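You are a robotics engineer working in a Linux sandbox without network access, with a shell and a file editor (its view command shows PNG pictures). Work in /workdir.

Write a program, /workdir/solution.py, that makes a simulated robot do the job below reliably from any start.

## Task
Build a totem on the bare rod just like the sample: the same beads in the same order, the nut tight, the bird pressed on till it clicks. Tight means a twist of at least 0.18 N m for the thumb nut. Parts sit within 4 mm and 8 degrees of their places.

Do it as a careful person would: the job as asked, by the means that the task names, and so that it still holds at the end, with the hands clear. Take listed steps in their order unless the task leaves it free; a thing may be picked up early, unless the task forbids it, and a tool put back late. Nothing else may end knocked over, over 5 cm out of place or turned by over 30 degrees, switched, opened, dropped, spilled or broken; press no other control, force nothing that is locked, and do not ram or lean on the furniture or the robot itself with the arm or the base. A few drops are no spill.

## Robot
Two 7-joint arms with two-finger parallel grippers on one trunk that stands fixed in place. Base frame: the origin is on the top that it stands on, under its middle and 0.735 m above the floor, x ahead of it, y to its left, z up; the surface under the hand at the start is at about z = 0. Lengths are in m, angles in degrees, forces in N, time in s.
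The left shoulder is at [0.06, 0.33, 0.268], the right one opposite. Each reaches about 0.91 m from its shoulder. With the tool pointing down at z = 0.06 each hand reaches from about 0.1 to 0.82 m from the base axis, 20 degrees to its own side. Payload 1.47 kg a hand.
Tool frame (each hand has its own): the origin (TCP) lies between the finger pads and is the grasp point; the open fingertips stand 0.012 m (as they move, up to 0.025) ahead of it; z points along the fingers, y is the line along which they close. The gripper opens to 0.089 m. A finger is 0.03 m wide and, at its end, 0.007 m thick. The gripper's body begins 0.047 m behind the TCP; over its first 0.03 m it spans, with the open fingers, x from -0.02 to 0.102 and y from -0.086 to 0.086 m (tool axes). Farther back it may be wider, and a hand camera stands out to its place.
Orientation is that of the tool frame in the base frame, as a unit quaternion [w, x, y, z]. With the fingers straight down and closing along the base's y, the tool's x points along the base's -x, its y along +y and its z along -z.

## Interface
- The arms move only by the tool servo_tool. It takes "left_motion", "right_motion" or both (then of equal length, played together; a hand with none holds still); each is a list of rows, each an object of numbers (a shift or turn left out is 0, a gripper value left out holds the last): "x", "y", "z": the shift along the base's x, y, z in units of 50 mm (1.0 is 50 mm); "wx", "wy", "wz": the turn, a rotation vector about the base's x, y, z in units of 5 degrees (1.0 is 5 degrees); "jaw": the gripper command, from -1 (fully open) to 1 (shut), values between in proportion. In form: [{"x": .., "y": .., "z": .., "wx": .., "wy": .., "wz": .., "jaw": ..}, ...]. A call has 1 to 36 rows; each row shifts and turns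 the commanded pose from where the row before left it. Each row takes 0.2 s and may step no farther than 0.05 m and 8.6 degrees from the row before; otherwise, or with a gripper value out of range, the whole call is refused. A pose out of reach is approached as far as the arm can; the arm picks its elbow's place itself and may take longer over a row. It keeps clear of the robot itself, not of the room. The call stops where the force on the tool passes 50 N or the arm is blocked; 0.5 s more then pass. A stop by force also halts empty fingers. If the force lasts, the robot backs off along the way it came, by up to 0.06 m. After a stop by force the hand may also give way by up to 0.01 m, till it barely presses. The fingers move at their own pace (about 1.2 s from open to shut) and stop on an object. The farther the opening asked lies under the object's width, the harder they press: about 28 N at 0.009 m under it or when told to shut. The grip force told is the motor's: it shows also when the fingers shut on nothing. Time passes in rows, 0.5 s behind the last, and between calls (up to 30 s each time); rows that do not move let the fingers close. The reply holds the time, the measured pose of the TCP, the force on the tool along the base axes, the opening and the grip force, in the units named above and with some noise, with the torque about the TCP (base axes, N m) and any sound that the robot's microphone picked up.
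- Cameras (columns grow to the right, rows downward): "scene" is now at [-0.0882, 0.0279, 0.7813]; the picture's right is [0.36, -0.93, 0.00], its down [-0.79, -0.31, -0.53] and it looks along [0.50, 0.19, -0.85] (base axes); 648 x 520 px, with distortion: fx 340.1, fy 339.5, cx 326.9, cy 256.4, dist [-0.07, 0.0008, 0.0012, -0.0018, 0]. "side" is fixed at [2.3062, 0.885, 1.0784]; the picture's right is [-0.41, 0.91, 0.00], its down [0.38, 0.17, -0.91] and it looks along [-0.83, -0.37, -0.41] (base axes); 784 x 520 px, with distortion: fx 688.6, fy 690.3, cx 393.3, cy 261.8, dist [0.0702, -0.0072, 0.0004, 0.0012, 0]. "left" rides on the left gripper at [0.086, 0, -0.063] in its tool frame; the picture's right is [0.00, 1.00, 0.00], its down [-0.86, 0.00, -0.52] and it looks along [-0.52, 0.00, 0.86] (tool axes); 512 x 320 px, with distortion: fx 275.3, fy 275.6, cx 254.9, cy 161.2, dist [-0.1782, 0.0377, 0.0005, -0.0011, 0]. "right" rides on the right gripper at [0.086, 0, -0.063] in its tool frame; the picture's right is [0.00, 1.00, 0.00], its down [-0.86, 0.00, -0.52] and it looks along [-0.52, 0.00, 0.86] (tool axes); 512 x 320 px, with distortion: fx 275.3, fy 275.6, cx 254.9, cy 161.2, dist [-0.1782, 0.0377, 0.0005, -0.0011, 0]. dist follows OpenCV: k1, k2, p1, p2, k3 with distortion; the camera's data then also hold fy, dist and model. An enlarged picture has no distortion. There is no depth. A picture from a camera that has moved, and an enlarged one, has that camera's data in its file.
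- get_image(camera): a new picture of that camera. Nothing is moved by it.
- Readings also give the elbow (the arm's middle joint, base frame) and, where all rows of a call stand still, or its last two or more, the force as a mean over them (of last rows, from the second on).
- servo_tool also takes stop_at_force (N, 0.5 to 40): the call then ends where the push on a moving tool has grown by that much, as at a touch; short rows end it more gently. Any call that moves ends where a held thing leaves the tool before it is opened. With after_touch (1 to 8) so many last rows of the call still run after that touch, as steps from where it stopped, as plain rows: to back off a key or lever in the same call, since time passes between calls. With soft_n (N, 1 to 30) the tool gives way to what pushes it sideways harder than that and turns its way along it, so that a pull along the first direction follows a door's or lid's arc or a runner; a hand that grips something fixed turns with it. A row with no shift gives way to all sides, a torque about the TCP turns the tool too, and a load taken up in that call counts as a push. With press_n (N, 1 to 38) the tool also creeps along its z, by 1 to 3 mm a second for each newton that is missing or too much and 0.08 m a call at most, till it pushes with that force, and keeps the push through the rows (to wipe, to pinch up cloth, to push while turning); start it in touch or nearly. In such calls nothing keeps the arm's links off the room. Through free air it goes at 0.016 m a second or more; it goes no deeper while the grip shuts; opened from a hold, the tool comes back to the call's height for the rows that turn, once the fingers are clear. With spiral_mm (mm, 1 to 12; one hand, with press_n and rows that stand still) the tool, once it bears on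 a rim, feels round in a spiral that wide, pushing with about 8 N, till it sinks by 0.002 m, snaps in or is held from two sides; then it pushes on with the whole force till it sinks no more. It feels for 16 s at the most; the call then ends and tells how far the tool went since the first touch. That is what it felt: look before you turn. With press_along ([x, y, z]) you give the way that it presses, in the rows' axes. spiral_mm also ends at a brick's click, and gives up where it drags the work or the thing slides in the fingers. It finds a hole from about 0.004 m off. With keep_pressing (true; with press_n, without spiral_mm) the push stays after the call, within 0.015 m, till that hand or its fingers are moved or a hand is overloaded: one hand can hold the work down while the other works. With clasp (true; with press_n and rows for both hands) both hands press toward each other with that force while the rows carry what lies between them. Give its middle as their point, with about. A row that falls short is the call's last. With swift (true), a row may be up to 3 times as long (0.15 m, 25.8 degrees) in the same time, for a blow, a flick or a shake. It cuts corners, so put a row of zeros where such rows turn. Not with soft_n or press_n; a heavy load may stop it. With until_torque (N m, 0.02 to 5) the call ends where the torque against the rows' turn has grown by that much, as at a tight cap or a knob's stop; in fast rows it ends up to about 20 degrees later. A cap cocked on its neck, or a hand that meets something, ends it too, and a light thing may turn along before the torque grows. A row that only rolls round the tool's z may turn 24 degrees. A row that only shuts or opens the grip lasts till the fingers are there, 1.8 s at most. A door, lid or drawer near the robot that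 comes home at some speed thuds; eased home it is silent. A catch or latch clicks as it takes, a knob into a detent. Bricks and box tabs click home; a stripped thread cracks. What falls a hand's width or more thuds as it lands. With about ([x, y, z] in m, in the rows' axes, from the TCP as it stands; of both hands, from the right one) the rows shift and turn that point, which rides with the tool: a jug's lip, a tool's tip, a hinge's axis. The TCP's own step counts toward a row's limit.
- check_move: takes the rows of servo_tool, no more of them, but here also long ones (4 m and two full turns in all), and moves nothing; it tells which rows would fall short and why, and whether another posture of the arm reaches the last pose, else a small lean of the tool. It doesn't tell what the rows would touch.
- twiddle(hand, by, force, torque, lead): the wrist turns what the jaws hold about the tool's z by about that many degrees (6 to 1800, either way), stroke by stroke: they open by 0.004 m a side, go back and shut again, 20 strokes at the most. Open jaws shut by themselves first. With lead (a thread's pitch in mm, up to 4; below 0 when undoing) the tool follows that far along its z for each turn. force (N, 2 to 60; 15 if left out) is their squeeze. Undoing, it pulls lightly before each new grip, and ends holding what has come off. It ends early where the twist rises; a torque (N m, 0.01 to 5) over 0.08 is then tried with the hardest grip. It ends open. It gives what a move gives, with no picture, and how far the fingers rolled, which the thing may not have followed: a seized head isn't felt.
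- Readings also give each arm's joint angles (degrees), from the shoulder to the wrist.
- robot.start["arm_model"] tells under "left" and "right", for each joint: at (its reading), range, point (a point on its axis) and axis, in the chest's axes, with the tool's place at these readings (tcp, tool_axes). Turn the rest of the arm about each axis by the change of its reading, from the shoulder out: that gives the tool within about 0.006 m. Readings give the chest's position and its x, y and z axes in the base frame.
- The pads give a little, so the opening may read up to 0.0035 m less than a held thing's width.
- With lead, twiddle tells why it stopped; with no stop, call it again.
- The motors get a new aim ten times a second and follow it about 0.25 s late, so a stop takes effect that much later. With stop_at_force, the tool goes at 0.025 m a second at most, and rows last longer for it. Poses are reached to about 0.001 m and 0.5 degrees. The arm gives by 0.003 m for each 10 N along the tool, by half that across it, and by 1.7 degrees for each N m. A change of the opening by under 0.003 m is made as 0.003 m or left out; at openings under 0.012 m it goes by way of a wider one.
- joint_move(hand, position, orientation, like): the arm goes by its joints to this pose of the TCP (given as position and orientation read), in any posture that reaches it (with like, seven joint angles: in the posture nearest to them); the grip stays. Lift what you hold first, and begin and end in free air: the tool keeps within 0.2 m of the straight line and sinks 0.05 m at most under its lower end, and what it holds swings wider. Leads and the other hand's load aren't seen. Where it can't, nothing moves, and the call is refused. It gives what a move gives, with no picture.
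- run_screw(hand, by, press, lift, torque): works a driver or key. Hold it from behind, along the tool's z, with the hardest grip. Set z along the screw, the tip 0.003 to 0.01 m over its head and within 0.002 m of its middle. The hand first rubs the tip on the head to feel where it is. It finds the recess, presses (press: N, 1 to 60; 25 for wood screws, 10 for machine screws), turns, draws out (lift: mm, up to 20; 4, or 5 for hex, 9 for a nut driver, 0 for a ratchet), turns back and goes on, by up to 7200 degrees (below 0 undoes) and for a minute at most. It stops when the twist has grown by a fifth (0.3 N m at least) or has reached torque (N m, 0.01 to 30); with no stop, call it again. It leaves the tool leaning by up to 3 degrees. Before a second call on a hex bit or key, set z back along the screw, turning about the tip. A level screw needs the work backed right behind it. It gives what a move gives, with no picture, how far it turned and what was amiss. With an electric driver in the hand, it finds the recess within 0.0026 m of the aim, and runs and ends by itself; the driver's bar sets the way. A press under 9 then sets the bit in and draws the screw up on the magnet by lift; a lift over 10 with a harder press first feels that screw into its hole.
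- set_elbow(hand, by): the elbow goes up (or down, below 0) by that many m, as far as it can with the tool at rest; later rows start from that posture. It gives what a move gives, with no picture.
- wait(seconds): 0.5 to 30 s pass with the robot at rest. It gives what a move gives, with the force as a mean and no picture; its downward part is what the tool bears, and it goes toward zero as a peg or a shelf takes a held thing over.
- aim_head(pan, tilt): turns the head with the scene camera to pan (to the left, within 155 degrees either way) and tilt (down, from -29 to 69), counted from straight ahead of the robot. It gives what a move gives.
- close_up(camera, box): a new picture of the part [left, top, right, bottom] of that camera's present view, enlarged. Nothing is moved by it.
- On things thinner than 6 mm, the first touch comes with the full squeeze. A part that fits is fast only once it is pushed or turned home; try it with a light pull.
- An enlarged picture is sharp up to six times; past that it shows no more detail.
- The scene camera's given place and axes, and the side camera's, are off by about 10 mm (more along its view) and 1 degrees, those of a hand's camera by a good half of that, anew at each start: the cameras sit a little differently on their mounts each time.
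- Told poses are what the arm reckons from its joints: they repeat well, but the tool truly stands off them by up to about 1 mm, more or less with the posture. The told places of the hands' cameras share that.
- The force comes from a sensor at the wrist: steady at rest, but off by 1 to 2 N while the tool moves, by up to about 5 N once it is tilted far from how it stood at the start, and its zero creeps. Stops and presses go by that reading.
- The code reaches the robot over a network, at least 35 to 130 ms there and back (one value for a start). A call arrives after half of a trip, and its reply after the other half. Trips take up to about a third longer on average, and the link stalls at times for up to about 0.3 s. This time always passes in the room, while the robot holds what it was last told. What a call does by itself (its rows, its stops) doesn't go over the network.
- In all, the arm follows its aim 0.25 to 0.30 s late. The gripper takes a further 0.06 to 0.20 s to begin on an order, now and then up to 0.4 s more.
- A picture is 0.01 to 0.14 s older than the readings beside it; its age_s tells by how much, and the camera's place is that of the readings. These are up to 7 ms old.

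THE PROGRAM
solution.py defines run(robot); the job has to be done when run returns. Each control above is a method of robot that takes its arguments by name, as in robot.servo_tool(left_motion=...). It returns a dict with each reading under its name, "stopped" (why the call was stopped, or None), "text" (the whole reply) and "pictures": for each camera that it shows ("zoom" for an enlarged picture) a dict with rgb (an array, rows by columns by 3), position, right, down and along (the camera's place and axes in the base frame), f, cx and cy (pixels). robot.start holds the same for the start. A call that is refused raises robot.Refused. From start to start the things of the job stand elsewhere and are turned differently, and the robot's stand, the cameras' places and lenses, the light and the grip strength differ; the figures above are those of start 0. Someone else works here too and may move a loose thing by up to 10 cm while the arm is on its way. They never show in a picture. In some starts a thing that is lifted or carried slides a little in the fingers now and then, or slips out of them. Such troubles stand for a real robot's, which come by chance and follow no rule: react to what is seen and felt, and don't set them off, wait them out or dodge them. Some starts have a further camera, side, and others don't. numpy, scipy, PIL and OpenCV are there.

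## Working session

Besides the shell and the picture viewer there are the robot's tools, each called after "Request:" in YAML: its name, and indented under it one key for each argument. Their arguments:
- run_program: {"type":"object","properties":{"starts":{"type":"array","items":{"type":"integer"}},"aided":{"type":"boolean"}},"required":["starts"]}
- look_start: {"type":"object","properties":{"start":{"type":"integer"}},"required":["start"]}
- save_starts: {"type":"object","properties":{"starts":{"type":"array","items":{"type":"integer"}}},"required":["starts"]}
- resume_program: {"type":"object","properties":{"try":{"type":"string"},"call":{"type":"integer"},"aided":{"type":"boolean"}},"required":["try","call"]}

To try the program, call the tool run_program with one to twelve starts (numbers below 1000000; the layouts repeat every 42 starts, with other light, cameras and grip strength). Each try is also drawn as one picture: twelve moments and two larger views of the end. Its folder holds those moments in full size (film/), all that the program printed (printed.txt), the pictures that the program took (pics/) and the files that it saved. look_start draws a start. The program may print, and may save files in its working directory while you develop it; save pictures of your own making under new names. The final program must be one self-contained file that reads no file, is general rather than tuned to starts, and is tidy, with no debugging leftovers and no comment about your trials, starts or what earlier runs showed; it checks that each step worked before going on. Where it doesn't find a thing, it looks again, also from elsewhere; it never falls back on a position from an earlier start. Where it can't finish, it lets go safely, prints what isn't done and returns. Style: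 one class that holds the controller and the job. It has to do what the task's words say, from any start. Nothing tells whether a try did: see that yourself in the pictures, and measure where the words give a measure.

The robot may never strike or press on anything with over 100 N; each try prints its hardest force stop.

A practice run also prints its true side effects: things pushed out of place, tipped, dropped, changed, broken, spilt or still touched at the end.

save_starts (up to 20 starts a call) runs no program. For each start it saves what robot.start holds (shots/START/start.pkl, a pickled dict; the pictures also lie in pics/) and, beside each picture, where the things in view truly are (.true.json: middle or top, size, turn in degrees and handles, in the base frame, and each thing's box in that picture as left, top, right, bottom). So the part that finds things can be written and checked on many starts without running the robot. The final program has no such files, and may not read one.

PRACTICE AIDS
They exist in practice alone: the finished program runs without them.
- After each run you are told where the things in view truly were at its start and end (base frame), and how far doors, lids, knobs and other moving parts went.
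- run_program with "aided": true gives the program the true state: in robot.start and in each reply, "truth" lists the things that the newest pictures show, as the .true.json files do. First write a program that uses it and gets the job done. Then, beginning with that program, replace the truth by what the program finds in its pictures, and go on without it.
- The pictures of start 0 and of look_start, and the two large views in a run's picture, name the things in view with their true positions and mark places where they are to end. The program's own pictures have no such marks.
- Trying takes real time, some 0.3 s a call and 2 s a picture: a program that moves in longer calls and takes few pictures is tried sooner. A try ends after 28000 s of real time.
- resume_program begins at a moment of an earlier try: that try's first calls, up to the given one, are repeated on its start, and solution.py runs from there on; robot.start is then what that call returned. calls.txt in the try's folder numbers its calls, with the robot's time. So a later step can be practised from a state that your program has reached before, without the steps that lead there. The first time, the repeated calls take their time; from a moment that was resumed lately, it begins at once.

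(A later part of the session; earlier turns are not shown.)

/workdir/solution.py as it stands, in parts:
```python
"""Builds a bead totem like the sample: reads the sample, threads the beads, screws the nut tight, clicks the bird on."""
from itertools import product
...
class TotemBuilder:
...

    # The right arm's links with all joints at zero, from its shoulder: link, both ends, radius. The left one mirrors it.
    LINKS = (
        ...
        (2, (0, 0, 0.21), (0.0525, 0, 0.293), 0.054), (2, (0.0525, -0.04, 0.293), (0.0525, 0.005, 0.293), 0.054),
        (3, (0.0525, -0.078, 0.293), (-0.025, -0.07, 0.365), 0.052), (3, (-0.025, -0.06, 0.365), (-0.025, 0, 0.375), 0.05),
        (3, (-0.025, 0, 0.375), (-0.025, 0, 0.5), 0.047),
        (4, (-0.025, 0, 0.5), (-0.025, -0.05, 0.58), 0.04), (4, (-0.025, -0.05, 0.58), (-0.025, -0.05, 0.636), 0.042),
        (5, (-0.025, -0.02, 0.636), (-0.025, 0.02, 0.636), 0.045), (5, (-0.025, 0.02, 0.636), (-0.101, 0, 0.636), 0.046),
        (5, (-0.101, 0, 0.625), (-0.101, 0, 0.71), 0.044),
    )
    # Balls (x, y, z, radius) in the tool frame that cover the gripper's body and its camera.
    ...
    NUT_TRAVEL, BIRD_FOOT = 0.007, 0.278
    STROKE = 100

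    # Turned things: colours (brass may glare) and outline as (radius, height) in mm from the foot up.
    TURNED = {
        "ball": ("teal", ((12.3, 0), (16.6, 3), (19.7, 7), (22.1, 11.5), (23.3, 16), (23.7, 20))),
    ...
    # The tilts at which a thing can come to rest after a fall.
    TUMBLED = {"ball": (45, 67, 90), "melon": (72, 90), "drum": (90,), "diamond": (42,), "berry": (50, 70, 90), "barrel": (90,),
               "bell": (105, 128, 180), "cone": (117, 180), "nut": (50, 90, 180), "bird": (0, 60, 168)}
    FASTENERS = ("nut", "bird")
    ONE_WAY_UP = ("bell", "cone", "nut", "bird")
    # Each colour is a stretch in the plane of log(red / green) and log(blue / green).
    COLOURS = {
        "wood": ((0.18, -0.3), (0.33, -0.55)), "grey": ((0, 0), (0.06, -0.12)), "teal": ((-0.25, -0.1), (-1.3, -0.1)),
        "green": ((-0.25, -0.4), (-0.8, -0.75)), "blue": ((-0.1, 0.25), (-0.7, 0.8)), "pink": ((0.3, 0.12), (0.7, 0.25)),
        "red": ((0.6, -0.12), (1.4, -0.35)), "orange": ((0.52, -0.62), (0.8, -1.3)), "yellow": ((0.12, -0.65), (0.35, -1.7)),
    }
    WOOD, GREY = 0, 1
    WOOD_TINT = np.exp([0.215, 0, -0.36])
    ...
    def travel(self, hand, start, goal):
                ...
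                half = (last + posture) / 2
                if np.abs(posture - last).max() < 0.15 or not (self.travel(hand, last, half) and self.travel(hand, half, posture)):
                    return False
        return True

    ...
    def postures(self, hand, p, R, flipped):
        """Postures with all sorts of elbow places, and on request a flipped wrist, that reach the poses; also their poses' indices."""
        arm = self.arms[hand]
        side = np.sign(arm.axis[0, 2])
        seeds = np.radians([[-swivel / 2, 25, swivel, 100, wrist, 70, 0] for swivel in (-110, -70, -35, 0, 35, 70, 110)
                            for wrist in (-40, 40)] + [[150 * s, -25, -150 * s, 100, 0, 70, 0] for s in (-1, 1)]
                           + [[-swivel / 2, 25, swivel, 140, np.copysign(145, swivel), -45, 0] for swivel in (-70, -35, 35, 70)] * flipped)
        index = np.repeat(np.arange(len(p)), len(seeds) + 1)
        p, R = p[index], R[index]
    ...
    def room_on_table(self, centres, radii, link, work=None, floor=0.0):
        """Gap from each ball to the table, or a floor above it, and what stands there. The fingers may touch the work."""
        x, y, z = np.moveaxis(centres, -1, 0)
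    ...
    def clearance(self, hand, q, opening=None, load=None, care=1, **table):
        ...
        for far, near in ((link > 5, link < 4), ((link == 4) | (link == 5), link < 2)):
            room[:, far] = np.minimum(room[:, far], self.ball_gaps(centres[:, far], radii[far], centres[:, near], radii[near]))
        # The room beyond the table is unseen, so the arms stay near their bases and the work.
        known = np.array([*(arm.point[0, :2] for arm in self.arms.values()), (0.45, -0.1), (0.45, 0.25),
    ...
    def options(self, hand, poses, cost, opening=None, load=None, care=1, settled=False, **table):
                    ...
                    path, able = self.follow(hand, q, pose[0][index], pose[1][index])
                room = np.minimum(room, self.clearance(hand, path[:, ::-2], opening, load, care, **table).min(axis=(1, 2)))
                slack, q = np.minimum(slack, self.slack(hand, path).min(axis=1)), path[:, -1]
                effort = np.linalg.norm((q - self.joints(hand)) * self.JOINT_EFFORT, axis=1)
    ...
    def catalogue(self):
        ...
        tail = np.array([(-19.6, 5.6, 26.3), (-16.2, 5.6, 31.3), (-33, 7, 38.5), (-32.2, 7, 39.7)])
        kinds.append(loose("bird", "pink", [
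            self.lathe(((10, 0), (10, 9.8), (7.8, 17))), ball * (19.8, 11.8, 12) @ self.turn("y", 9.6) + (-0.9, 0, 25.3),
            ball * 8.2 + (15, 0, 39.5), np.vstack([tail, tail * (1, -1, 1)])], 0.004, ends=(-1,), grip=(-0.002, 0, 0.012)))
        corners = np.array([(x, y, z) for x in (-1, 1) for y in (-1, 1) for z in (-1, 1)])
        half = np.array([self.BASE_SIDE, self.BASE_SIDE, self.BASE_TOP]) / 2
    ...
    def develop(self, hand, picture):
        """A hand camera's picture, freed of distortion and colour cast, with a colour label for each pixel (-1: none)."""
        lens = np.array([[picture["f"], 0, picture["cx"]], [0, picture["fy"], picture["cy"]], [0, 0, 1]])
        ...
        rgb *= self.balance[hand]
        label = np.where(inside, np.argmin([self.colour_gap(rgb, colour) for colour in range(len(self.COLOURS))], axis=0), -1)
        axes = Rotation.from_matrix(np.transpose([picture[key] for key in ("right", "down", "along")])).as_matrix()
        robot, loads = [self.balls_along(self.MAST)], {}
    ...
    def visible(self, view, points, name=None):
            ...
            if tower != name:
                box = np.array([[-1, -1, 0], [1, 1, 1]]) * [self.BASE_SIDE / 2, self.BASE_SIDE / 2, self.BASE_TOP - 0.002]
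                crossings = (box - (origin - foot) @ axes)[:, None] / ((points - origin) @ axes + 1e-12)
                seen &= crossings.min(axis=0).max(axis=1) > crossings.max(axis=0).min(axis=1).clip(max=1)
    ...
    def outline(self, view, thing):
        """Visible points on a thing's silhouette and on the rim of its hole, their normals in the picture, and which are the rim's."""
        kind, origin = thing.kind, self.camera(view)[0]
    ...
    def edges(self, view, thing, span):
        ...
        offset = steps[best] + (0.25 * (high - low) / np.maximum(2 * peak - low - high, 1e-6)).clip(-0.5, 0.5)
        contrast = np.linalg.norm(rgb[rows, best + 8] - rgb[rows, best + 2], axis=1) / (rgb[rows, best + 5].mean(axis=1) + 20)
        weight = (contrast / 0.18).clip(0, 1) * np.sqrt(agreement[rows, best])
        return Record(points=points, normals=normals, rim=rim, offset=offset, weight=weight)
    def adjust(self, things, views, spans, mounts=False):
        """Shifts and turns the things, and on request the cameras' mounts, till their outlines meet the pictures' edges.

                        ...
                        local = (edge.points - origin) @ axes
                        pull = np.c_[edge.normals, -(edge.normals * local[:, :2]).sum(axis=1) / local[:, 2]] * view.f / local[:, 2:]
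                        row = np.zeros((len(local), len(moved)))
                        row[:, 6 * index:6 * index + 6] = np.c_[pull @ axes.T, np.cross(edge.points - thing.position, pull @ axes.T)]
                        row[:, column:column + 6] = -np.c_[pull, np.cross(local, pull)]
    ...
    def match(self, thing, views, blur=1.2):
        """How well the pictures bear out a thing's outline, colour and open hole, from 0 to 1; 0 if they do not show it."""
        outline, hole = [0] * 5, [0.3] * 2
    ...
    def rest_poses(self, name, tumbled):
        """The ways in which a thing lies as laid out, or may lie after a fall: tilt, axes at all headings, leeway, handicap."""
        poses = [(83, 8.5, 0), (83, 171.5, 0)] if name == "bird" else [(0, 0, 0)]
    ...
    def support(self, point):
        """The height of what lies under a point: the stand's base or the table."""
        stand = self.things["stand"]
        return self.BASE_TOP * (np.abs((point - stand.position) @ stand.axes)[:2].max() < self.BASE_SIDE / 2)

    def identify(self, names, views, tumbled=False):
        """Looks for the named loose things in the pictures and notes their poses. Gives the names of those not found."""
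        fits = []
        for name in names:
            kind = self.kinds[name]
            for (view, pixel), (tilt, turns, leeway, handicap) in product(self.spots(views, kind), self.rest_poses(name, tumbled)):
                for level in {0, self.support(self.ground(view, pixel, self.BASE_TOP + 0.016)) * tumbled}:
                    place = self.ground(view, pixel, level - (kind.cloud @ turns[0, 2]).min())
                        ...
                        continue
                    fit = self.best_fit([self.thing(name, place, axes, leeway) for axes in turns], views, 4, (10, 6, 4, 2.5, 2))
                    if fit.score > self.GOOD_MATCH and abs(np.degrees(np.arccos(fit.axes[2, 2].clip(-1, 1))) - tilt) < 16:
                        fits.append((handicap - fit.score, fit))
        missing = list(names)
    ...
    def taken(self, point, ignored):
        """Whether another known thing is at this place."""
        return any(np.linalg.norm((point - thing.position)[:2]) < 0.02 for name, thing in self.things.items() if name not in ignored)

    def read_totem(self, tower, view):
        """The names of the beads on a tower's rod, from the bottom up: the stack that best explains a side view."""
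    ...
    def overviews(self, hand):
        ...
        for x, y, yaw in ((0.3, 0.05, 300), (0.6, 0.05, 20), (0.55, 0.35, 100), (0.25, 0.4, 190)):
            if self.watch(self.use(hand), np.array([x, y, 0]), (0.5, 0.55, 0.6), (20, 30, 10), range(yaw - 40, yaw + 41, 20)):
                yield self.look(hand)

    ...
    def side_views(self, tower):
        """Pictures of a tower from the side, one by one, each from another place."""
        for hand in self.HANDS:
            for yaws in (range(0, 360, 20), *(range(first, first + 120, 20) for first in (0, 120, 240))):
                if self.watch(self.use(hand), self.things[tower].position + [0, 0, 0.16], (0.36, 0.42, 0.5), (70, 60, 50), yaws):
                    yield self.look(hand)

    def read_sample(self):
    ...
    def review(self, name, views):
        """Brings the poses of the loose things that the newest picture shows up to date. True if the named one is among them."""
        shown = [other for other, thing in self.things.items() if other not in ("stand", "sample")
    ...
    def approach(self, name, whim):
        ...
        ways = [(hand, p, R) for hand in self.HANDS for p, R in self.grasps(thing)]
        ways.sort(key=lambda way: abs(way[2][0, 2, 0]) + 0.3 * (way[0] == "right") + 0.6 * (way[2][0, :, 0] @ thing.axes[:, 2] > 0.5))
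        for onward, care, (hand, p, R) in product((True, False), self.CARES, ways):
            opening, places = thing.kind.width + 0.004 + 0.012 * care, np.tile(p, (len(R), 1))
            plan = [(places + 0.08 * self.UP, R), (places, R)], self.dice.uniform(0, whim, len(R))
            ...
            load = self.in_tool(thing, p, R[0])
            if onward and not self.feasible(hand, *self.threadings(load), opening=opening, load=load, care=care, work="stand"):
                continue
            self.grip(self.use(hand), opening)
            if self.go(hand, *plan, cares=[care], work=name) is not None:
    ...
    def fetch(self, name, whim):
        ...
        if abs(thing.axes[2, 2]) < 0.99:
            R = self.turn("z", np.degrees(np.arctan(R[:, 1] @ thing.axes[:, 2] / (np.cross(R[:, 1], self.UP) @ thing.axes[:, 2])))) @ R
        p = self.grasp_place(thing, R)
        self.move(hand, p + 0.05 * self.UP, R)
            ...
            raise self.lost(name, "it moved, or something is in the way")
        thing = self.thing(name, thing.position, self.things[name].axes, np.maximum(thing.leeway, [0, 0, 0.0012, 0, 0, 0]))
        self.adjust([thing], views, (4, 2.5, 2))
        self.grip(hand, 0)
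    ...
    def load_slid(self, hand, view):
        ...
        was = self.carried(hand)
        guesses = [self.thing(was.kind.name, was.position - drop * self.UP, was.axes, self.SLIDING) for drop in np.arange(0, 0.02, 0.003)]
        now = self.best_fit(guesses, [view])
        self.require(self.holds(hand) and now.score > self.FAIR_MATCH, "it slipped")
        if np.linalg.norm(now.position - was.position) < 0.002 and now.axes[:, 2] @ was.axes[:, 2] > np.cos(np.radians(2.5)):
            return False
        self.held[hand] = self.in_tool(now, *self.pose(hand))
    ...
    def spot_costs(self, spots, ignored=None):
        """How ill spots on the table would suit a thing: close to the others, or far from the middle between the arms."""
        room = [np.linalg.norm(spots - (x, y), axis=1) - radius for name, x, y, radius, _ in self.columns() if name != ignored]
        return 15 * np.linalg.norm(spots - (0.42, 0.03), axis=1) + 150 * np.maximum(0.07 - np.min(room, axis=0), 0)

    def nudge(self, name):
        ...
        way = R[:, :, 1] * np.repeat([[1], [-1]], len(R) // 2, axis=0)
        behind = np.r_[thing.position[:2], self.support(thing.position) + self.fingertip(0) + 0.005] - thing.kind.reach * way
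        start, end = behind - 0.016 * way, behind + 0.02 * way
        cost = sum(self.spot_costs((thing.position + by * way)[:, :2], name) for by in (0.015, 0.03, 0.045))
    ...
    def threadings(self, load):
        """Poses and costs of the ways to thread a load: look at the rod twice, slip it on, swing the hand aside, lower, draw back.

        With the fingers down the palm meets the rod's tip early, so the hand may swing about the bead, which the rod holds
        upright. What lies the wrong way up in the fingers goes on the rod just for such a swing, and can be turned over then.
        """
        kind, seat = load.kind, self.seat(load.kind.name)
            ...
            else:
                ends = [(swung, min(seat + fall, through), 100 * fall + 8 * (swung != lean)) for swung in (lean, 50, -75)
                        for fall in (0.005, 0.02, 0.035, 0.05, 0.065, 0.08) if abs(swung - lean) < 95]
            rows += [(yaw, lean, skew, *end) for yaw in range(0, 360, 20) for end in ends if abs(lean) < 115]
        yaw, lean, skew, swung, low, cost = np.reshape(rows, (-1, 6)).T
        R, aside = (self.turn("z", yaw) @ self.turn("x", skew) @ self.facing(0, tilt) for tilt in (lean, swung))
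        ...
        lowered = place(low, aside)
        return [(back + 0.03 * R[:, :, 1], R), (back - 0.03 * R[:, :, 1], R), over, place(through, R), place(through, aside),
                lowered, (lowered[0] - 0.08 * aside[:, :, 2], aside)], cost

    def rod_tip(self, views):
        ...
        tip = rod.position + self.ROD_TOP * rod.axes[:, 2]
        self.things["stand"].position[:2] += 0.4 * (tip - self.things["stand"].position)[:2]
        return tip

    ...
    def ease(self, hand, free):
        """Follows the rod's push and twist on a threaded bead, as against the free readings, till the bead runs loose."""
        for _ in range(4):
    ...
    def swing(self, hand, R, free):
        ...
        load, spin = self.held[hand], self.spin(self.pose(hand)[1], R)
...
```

```bash
cd /workdir/dev; cp ../solution.py /tmp/before.py; cat > e.py <<'EOF'
from sub import *
P=[
('"""Builds a bead totem like the sample: reads the sample, threads the beads, screws the nut tight, clicks the bird on."""',
 '"""Builds a bead totem like the sample: reads it, threads the beads, screws the nut tight and clicks the bird on."""'),
("# The right arm's links with all joints at zero, from its shoulder: link, both ends, radius. The left one mirrors it.",
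 "# The right arm's links with all joints at zero, from its shoulder: link, both ends, radius. The left is mirrored."),
('''        (3, (0.0525, -0.078, 0.293), (-0.025, -0.07, 0.365), 0.052), (3, (-0.025, -0.06, 0.365), (-0.025, 0, 0.375), 0.05),
        (3, (-0.025, 0, 0.375), (-0.025, 0, 0.5), 0.047),
''','''        (3, (0.0525, -0.078, 0.293), (-0.025, -0.07, 0.365), 0.052),
        (3, (-0.025, -0.06, 0.365), (-0.025, 0, 0.375), 0.05), (3, (-0.025, 0, 0.375), (-0.025, 0, 0.5), 0.047),
'''),
('''        (5, (-0.025, -0.02, 0.636), (-0.025, 0.02, 0.636), 0.045), (5, (-0.025, 0.02, 0.636), (-0.101, 0, 0.636), 0.046),
        (5, (-0.101, 0, 0.625), (-0.101, 0, 0.71), 0.044),
''','''        (5, (-0.025, -0.02, 0.636), (-0.025, 0.02, 0.636), 0.045),
        (5, (-0.025, 0.02, 0.636), (-0.101, 0, 0.636), 0.046), (5, (-0.101, 0, 0.625), (-0.101, 0, 0.71), 0.044),
'''),
('''    TUMBLED = {"ball": (45, 67, 90), "melon": (72, 90), "drum": (90,), "diamond": (42,), "berry": (50, 70, 90), "barrel": (90,),
               "bell": (105, 128, 180), "cone": (117, 180), "nut": (50, 90, 180), "bird": (0, 60, 168)}
''','''    TUMBLED = {
        "ball": (45, 67, 90), "melon": (72, 90), "drum": (90,), "diamond": (42,), "berry": (50, 70, 90),
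        "barrel": (90,), "bell": (105, 128, 180), "cone": (117, 180), "nut": (50, 90, 180), "bird": (0, 60, 168),
    }
'''),
('''        "green": ((-0.25, -0.4), (-0.8, -0.75)), "blue": ((-0.1, 0.25), (-0.7, 0.8)), "pink": ((0.3, 0.12), (0.7, 0.25)),
        "red": ((0.6, -0.12), (1.4, -0.35)), "orange": ((0.52, -0.62), (0.8, -1.3)), "yellow": ((0.12, -0.65), (0.35, -1.7)),
''','''        "green": ((-0.25, -0.4), (-0.8, -0.75)), "blue": ((-0.1, 0.25), (-0.7, 0.8)),
        "pink": ((0.3, 0.12), (0.7, 0.25)), "red": ((0.6, -0.12), (1.4, -0.35)),
        "orange": ((0.52, -0.62), (0.8, -1.3)), "yellow": ((0.12, -0.65), (0.35, -1.7)),
'''),
('''                if np.abs(posture - last).max() < 0.15 or not (self.travel(hand, last, half) and self.travel(hand, half, posture)):
''','''                if np.abs(posture - last).max() < 0.15 or not (self.travel(hand, last, half)
                                                               and self.travel(hand, half, posture)):
'''),
('''"""Postures with all sorts of elbow places, and on request a flipped wrist, that reach the poses; also their poses' indices."""''',
 '''"""Postures that reach the poses, and their poses' indices: all sorts of elbow places, on request a flipped wrist."""'''.replace("Postures that reach the poses, and their poses' indices: all sorts of elbow places, on request a flipped wrist.","Postures that reach the poses, and their poses' indices. The elbow varies, and the wrist may be flipped.")),
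('''        seeds = np.radians([[-swivel / 2, 25, swivel, 100, wrist, 70, 0] for swivel in (-110, -70, -35, 0, 35, 70, 110)
                            for wrist in (-40, 40)] + [[150 * s, -25, -150 * s, 100, 0, 70, 0] for s in (-1, 1)]
                           + [[-swivel / 2, 25, swivel, 140, np.copysign(145, swivel), -45, 0] for swivel in (-70, -35, 35, 70)] * flipped)
''','''        plain = [[-swivel / 2, 25, swivel, 100, wrist, 70, 0]
                 for swivel in (-110, -70, -35, 0, 35, 70, 110) for wrist in (-40, 40)]
        turned = [[150 * way, -25, -150 * way, 100, 0, 70, 0] for way in (-1, 1)]
        flips = [[-swivel / 2, 25, swivel, 140, np.copysign(145, swivel), -45, 0] for swivel in (-70, -35, 35, 70)]
        seeds = np.radians(plain + turned + flips * flipped)
'''),
('"""Gap from each ball to the table, or a floor above it, and what stands there. The fingers may touch the work."""',
 '"""Gap from each ball to the table, or a floor above it, and what stands there. Fingers may touch the work."""'),
('''            room[:, far] = np.minimum(room[:, far], self.ball_gaps(centres[:, far], radii[far], centres[:, near], radii[near]))
''','''            to_itself = self.ball_gaps(centres[:, far], radii[far], centres[:, near], radii[near])
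            room[:, far] = np.minimum(room[:, far], to_itself)
'''),
('''                room = np.minimum(room, self.clearance(hand, path[:, ::-2], opening, load, care, **table).min(axis=(1, 2)))
''','''                gaps = self.clearance(hand, path[:, ::-2], opening, load, care, **table)
                room = np.minimum(room, gaps.min(axis=(1, 2)))
'''),
('''        kinds.append(loose("bird", "pink", [
            self.lathe(((10, 0), (10, 9.8), (7.8, 17))), ball * (19.8, 11.8, 12) @ self.turn("y", 9.6) + (-0.9, 0, 25.3),
            ball * 8.2 + (15, 0, 39.5), np.vstack([tail, tail * (1, -1, 1)])], 0.004, ends=(-1,), grip=(-0.002, 0, 0.012)))
''','''        socket, head = self.lathe(((10, 0), (10, 9.8), (7.8, 17))), ball * 8.2 + (15, 0, 39.5)
        trunk = ball * (19.8, 11.8, 12) @ self.turn("y", 9.6) + (-0.9, 0, 25.3)
        bird = [socket, trunk, head, np.vstack([tail, tail * (1, -1, 1)])]
        kinds.append(loose("bird", "pink", bird, 0.004, ends=(-1,), grip=(-0.002, 0, 0.012)))
'''),
('''"""A hand camera's picture, freed of distortion and colour cast, with a colour label for each pixel (-1: none)."""''',
 '''"""A hand camera's picture, freed of distortion and colour cast, with a colour label per pixel (-1: none)."""'''),
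('''        label = np.where(inside, np.argmin([self.colour_gap(rgb, colour) for colour in range(len(self.COLOURS))], axis=0), -1)
''','''        gaps = [self.colour_gap(rgb, colour) for colour in range(len(self.COLOURS))]
        label = np.where(inside, np.argmin(gaps, axis=0), -1)
'''),
('''                box = np.array([[-1, -1, 0], [1, 1, 1]]) * [self.BASE_SIDE / 2, self.BASE_SIDE / 2, self.BASE_TOP - 0.002]
''','''                half = self.BASE_SIDE / 2
                box = np.array([[-half, -half, 0], [half, half, self.BASE_TOP - 0.002]])
'''),
('''"""Visible points on a thing's silhouette and on the rim of its hole, their normals in the picture, and which are the rim's."""''',
 '''"""Visible points on a thing's silhouette and its hole's rim, their picture normals, and which are the rim's."""'''),
('''        contrast = np.linalg.norm(rgb[rows, best + 8] - rgb[rows, best + 2], axis=1) / (rgb[rows, best + 5].mean(axis=1) + 20)
''','''        inner, middle, outer = (rgb[rows, best + k] for k in (2, 5, 8))
        contrast = np.linalg.norm(outer - inner, axis=1) / (middle.mean(axis=1) + 20)
'''),
('''"""Shifts and turns the things, and on request the cameras' mounts, till their outlines meet the pictures' edges.''',
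 '''"""Shifts and turns the things, and on request the cameras' mounts, till the outlines meet the pictures' edges.'''),
('''                        pull = np.c_[edge.normals, -(edge.normals * local[:, :2]).sum(axis=1) / local[:, 2]] * view.f / local[:, 2:]
''','''                        in_depth = -(edge.normals * local[:, :2]).sum(axis=1) / local[:, 2]
                        pull = np.c_[edge.normals, in_depth] * view.f / local[:, 2:]
                        lever, push = edge.points - thing.position, pull @ axes.T
'''),
('np.c_[pull @ axes.T, np.cross(edge.points - thing.position, pull @ axes.T)]','np.c_[push, np.cross(lever, push)]'),
('''"""How well the pictures bear out a thing's outline, colour and open hole, from 0 to 1; 0 if they do not show it."""''',
 '''"""How well the pictures bear out a thing's outline, colour and open hole, from 0 (or not shown) to 1."""'''),
('"""The ways in which a thing lies as laid out, or may lie after a fall: tilt, axes at all headings, leeway, handicap."""',
 '"""How a thing lies as laid out, or may lie after a fall: tilt, axes at all headings, leeway, handicap."""'),
('"""Looks for the named loose things in the pictures and notes their poses. Gives the names of those not found."""',
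 '"""Looks for the named loose things in the pictures and notes their poses. Gives the names not found."""'),
('''            kind = self.kinds[name]
            for (view, pixel), (tilt, turns, leeway, handicap) in product(self.spots(views, kind), self.rest_poses(name, tumbled)):
''','''            kind, poses = self.kinds[name], self.rest_poses(name, tumbled)
            for (view, pixel), (tilt, turns, leeway, handicap) in product(self.spots(views, kind), poses):
'''),
('''                    fit = self.best_fit([self.thing(name, place, axes, leeway) for axes in turns], views, 4, (10, 6, 4, 2.5, 2))
                    if fit.score > self.GOOD_MATCH and abs(np.degrees(np.arccos(fit.axes[2, 2].clip(-1, 1))) - tilt) < 16:
''','''                    guesses = [self.thing(name, place, axes, leeway) for axes in turns]
                    fit = self.best_fit(guesses, views, 4, (10, 6, 4, 2.5, 2))
                    fitted_tilt = np.degrees(np.arccos(fit.axes[2, 2].clip(-1, 1)))
                    if fit.score > self.GOOD_MATCH and abs(fitted_tilt - tilt) < 16:
'''),
('''        return any(np.linalg.norm((point - thing.position)[:2]) < 0.02 for name, thing in self.things.items() if name not in ignored)
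''','''        return any(np.linalg.norm((point - thing.position)[:2]) < 0.02
                   for name, thing in self.things.items() if name not in ignored)
'''),
('''            if self.watch(self.use(hand), np.array([x, y, 0]), (0.5, 0.55, 0.6), (20, 30, 10), range(yaw - 40, yaw + 41, 20)):
''','''            yaws = range(yaw - 40, yaw + 41, 20)
            if self.watch(self.use(hand), np.array([x, y, 0]), (0.5, 0.55, 0.6), (20, 30, 10), yaws):
'''),
('''        for hand in self.HANDS:
            for yaws in (range(0, 360, 20), *(range(first, first + 120, 20) for first in (0, 120, 240))):
                if self.watch(self.use(hand), self.things[tower].position + [0, 0, 0.16], (0.36, 0.42, 0.5), (70, 60, 50), yaws):
                    yield self.look(hand)
''','''        middle = self.things[tower].position + [0, 0, 0.16]
        for hand, yaws in product(self.HANDS, self.SIDES):
            if self.watch(self.use(hand), middle, (0.36, 0.42, 0.5), (70, 60, 50), yaws):
                yield self.look(hand)
'''),
('''                for yaws in (range(0, 360, 20), *(range(first, first + 120, 20) for first in (0, 120, 240))):
''','''                for yaws in self.SIDES:
'''),
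('''    STROKE = 100
''','''    STROKE = 100
    # Headings to look from: the handiest of all first, then each third of the circle.
    SIDES = (range(0, 360, 20), range(0, 120, 20), range(120, 240, 20), range(240, 360, 20))
'''),
('"""Brings the poses of the loose things that the newest picture shows up to date. True if the named one is among them."""',
 '"""Updates the poses of the loose things that the newest picture shows. True if the named one is among them."""'),
('''        ways.sort(key=lambda way: abs(way[2][0, 2, 0]) + 0.3 * (way[0] == "right") + 0.6 * (way[2][0, :, 0] @ thing.axes[:, 2] > 0.5))
''','''        ways.sort(key=lambda way: abs(way[2][0, 2, 0]) + 0.3 * (way[0] == "right")
                  + 0.6 * (way[2][0, :, 0] @ thing.axes[:, 2] > 0.5))
'''),
('''            if onward and not self.feasible(hand, *self.threadings(load), opening=opening, load=load, care=care, work="stand"):
''','''            if onward and not self.feasible(hand, *self.threadings(load), opening=opening, load=load, care=care,
                                            work="stand"):
'''),
('''            R = self.turn("z", np.degrees(np.arctan(R[:, 1] @ thing.axes[:, 2] / (np.cross(R[:, 1], self.UP) @ thing.axes[:, 2])))) @ R
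''','''            closing, hole = R[:, 1], thing.axes[:, 2]
            R = self.turn("z", np.degrees(np.arctan(closing @ hole / (np.cross(closing, self.UP) @ hole)))) @ R
'''),
('''        thing = self.thing(name, thing.position, self.things[name].axes, np.maximum(thing.leeway, [0, 0, 0.0012, 0, 0, 0]))
''','''        leeway = np.maximum(thing.leeway, [0, 0, 0.0012, 0, 0, 0])
        thing = self.thing(name, thing.position, self.things[name].axes, leeway)
'''),
('''        guesses = [self.thing(was.kind.name, was.position - drop * self.UP, was.axes, self.SLIDING) for drop in np.arange(0, 0.02, 0.003)]
''','''        guesses = [self.thing(was.kind.name, was.position - drop * self.UP, was.axes, self.SLIDING)
                   for drop in np.arange(0, 0.02, 0.003)]
'''),
('''        if np.linalg.norm(now.position - was.position) < 0.002 and now.axes[:, 2] @ was.axes[:, 2] > np.cos(np.radians(2.5)):
''','''        turned = now.axes[:, 2] @ was.axes[:, 2] <= np.cos(np.radians(2.5))
        if np.linalg.norm(now.position - was.position) < 0.002 and not turned:
'''),
('"""How ill spots on the table would suit a thing: close to the others, or far from the middle between the arms."""',
 '"""How ill spots on the table suit a thing: close to the others, or far from the middle between the arms."""'),
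('''        room = [np.linalg.norm(spots - (x, y), axis=1) - radius for name, x, y, radius, _ in self.columns() if name != ignored]
''','''        room = [np.linalg.norm(spots - (x, y), axis=1) - radius
                for name, x, y, radius, _ in self.columns() if name != ignored]
'''),
('''        behind = np.r_[thing.position[:2], self.support(thing.position) + self.fingertip(0) + 0.005] - thing.kind.reach * way
''','''        height = self.support(thing.position) + self.fingertip(0) + 0.005
        behind = np.r_[thing.position[:2], height] - thing.kind.reach * way
'''),
('''        """Poses and costs of the ways to thread a load: look at the rod twice, slip it on, swing the hand aside, lower, draw back.

        With the fingers down the palm meets the rod's tip early, so the hand may swing about the bead, which the rod holds
        upright. What lies the wrong way up in the fingers goes on the rod just for such a swing, and can be turned over then.
''','''        """Poses and costs of the ways to thread a load: look at the rod twice, slip on, swing aside, lower, draw back.

        With the fingers down the palm meets the rod's tip early, so the hand may swing about the bead, which the rod
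        holds upright. What lies the wrong way up in the fingers goes on the rod just for such a swing, and can be
        turned over then.
'''),
('''                ends = [(swung, min(seat + fall, through), 100 * fall + 8 * (swung != lean)) for swung in (lean, 50, -75)
                        for fall in (0.005, 0.02, 0.035, 0.05, 0.065, 0.08) if abs(swung - lean) < 95]
''','''                ends = [(swung, min(seat + fall, through), 100 * fall + 8 * (swung != lean))
                        for swung in (lean, 50, -75) for fall in (0.005, 0.02, 0.035, 0.05, 0.065, 0.08)
                        if abs(swung - lean) < 95]
'''),
('''        return [(back + 0.03 * R[:, :, 1], R), (back - 0.03 * R[:, :, 1], R), over, place(through, R), place(through, aside),
                lowered, (lowered[0] - 0.08 * aside[:, :, 2], aside)], cost
''','''        return [(back + 0.03 * R[:, :, 1], R), (back - 0.03 * R[:, :, 1], R), over, place(through, R),
                place(through, aside), lowered, (lowered[0] - 0.08 * aside[:, :, 2], aside)], cost
'''),
('''        stand = self.things["stand"]
        rod = self.best_fit([self.thing("rod", stand.position, stand.axes, self.UPRIGHT_ROD)], views, spans=(3, 2, 2))
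        if rod.score < self.SURE_MATCH:
            stand = self.best_fit([self.thing("stand", stand.position, stand.axes)], views)
            rod = self.best_fit([self.thing("rod", stand.position, stand.axes, self.UPRIGHT_ROD)], views, spans=(5, 4, 3, 2, 2))
''','''        def rod_on(stand, spans):
            return self.best_fit([self.thing("rod", stand.position, stand.axes, self.UPRIGHT_ROD)], views, spans=spans)

        known = self.things["stand"]
        rod = rod_on(known, (3, 2, 2))
        if rod.score < self.SURE_MATCH:
            rod = rod_on(self.best_fit([self.thing("stand", known.position, known.axes)], views), (5, 4, 3, 2, 2))
'''),
('''        self.things["stand"].position[:2] += 0.4 * (tip - self.things["stand"].position)[:2]
''','''        known.position[:2] += 0.4 * (tip - known.position)[:2]
'''),
('''"""Follows the rod's push and twist on a threaded bead, as against the free readings, till the bead runs loose."""''',
 '''"""Follows the rod's push and twist on a threaded bead, as against the free readings, till it runs loose."""'''),
('''"""Swings the hand to the given axes about a bead on the rod's tip, so that the bead turns between the fingers."""''',
 '''"""Swings the hand to the given axes about a bead on the rod's tip, so that it turns between the fingers."""'''),
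('''                self.require(self.find_towers(views) or self.find_towers(list(self.overviews(hand))), "the stand is gone")
''','''                found = self.find_towers(views) or self.find_towers(list(self.overviews(hand)))
                self.require(found, "the stand is gone")
'''),
('"""Brings a hand with the fingers down to a place on the rod, with room to roll clockwise there. Gives the hand."""',
 '"""Brings a hand, fingers down, to a place on the rod, with room to roll clockwise there. Gives the hand."""'),
('''        poses = [(p + 0.06 * self.UP, self.facing(yaws))] + [(p, self.facing(yaws - roll * share)) for share in (0, 1.1, 0.5)]
''','''        rolled = [(p, self.facing(yaws - roll * share)) for share in (0, 1.1, 0.5)]
        poses = [(p + 0.06 * self.UP, self.facing(yaws)), *rolled]
'''),
('The elbow swings as the wrist rolls, so the hand rolls back after each stroke and stays in the room planned for it.',
 'The elbow swings as the wrist rolls, so the hand rolls back after each stroke and stays in the planned room.'),
('''                back = self.things["stand"].position - 0.003 * beak + (self.BIRD_FOOT + 0.037 + self.fingertip(0)) * self.UP
''','''                height = self.BIRD_FOOT + 0.037 + self.fingertip(0)
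                back = self.things["stand"].position - 0.003 * beak + height * self.UP
'''),
]
for a,b in P: sub(a,b)
EOF
python e.py; ./mk.sh parts/90_run.py; wc -l ../solution.py; grep -n '.\{121,\}' ../solution.py; python - <<'EOF'
import ast,builtins,re
src=open('/workdir/solution.py').read(); t=ast.parse(src)
cls=[n for n in t.body if isinstance(n,ast.ClassDef)]; print('classes',[c.name for c in cls],'top-level defs',[n.name for n in t.body if isinstance(n,ast.FunctionDef)])
names=[n.name for n in cls[0].body if isinstance(n,ast.FunctionDef)]
consts=[x.id for n in cls[0].body if isinstance(n,ast.Assign) for tt in n.targets for x in ast.walk(tt) if isinstance(x,ast.Name)]
print('unused',[n for n in names+consts if len(re.findall(r'\b%s\b'%n,src))<2])
attrs={n.attr for n in ast.walk(t) if isinstance(n,ast.Attribute) and isinstance(n.value,ast.Name) and n.value.id=='self'}
stored={n.attr for n in ast.walk(t) if isinstance(n,ast.Attribute) and isinstance(n.ctx,ast.Store)}
print('undefined',attrs-set(names)-set(consts)-stored)
for f in cls[0].body:
    if isinstance(f,ast.FunctionDef):
        st={n.id for n in ast.walk(f) if isinstance(n,ast.Name) and isinstance(n.ctx,ast.Store)}|{a.arg for n in ast.walk(f) if isinstance(n,ast.arguments) for a in n.args+[x for x in (n.kwarg,n.vararg) if x]}|{n.name for n in ast.walk(f) if isinstance(n,(ast.FunctionDef,ast.ExceptHandler)) and n is not f and n.name}
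        ld={n.id for n in ast.walk(f) if isinstance(n,ast.Name) and isinstance(n.ctx,ast.Load)}
        u=st-ld-{'_','self'}; m=ld-st-set(dir(builtins))-{'np','cv2','Rotation','Record','product'}-set(consts)
        if u or m: print(f.name,'unused',u,'missing',m)
print(re.findall(r'.*\b(?:open\(|pickle|truth|trial|debug|start \d).*',src))
EOF
```

```text
1444 ../solution.py
classes ['TotemBuilder'] top-level defs ['run']
unused ['__init__']
undefined set()
[]
```

```bash
cd /workdir; cp solution.py dev/old/final_v2.py; md5sum solution.py
```

```text
8b140253d2fa4c22010e85ac23ac78b1  solution.py
```

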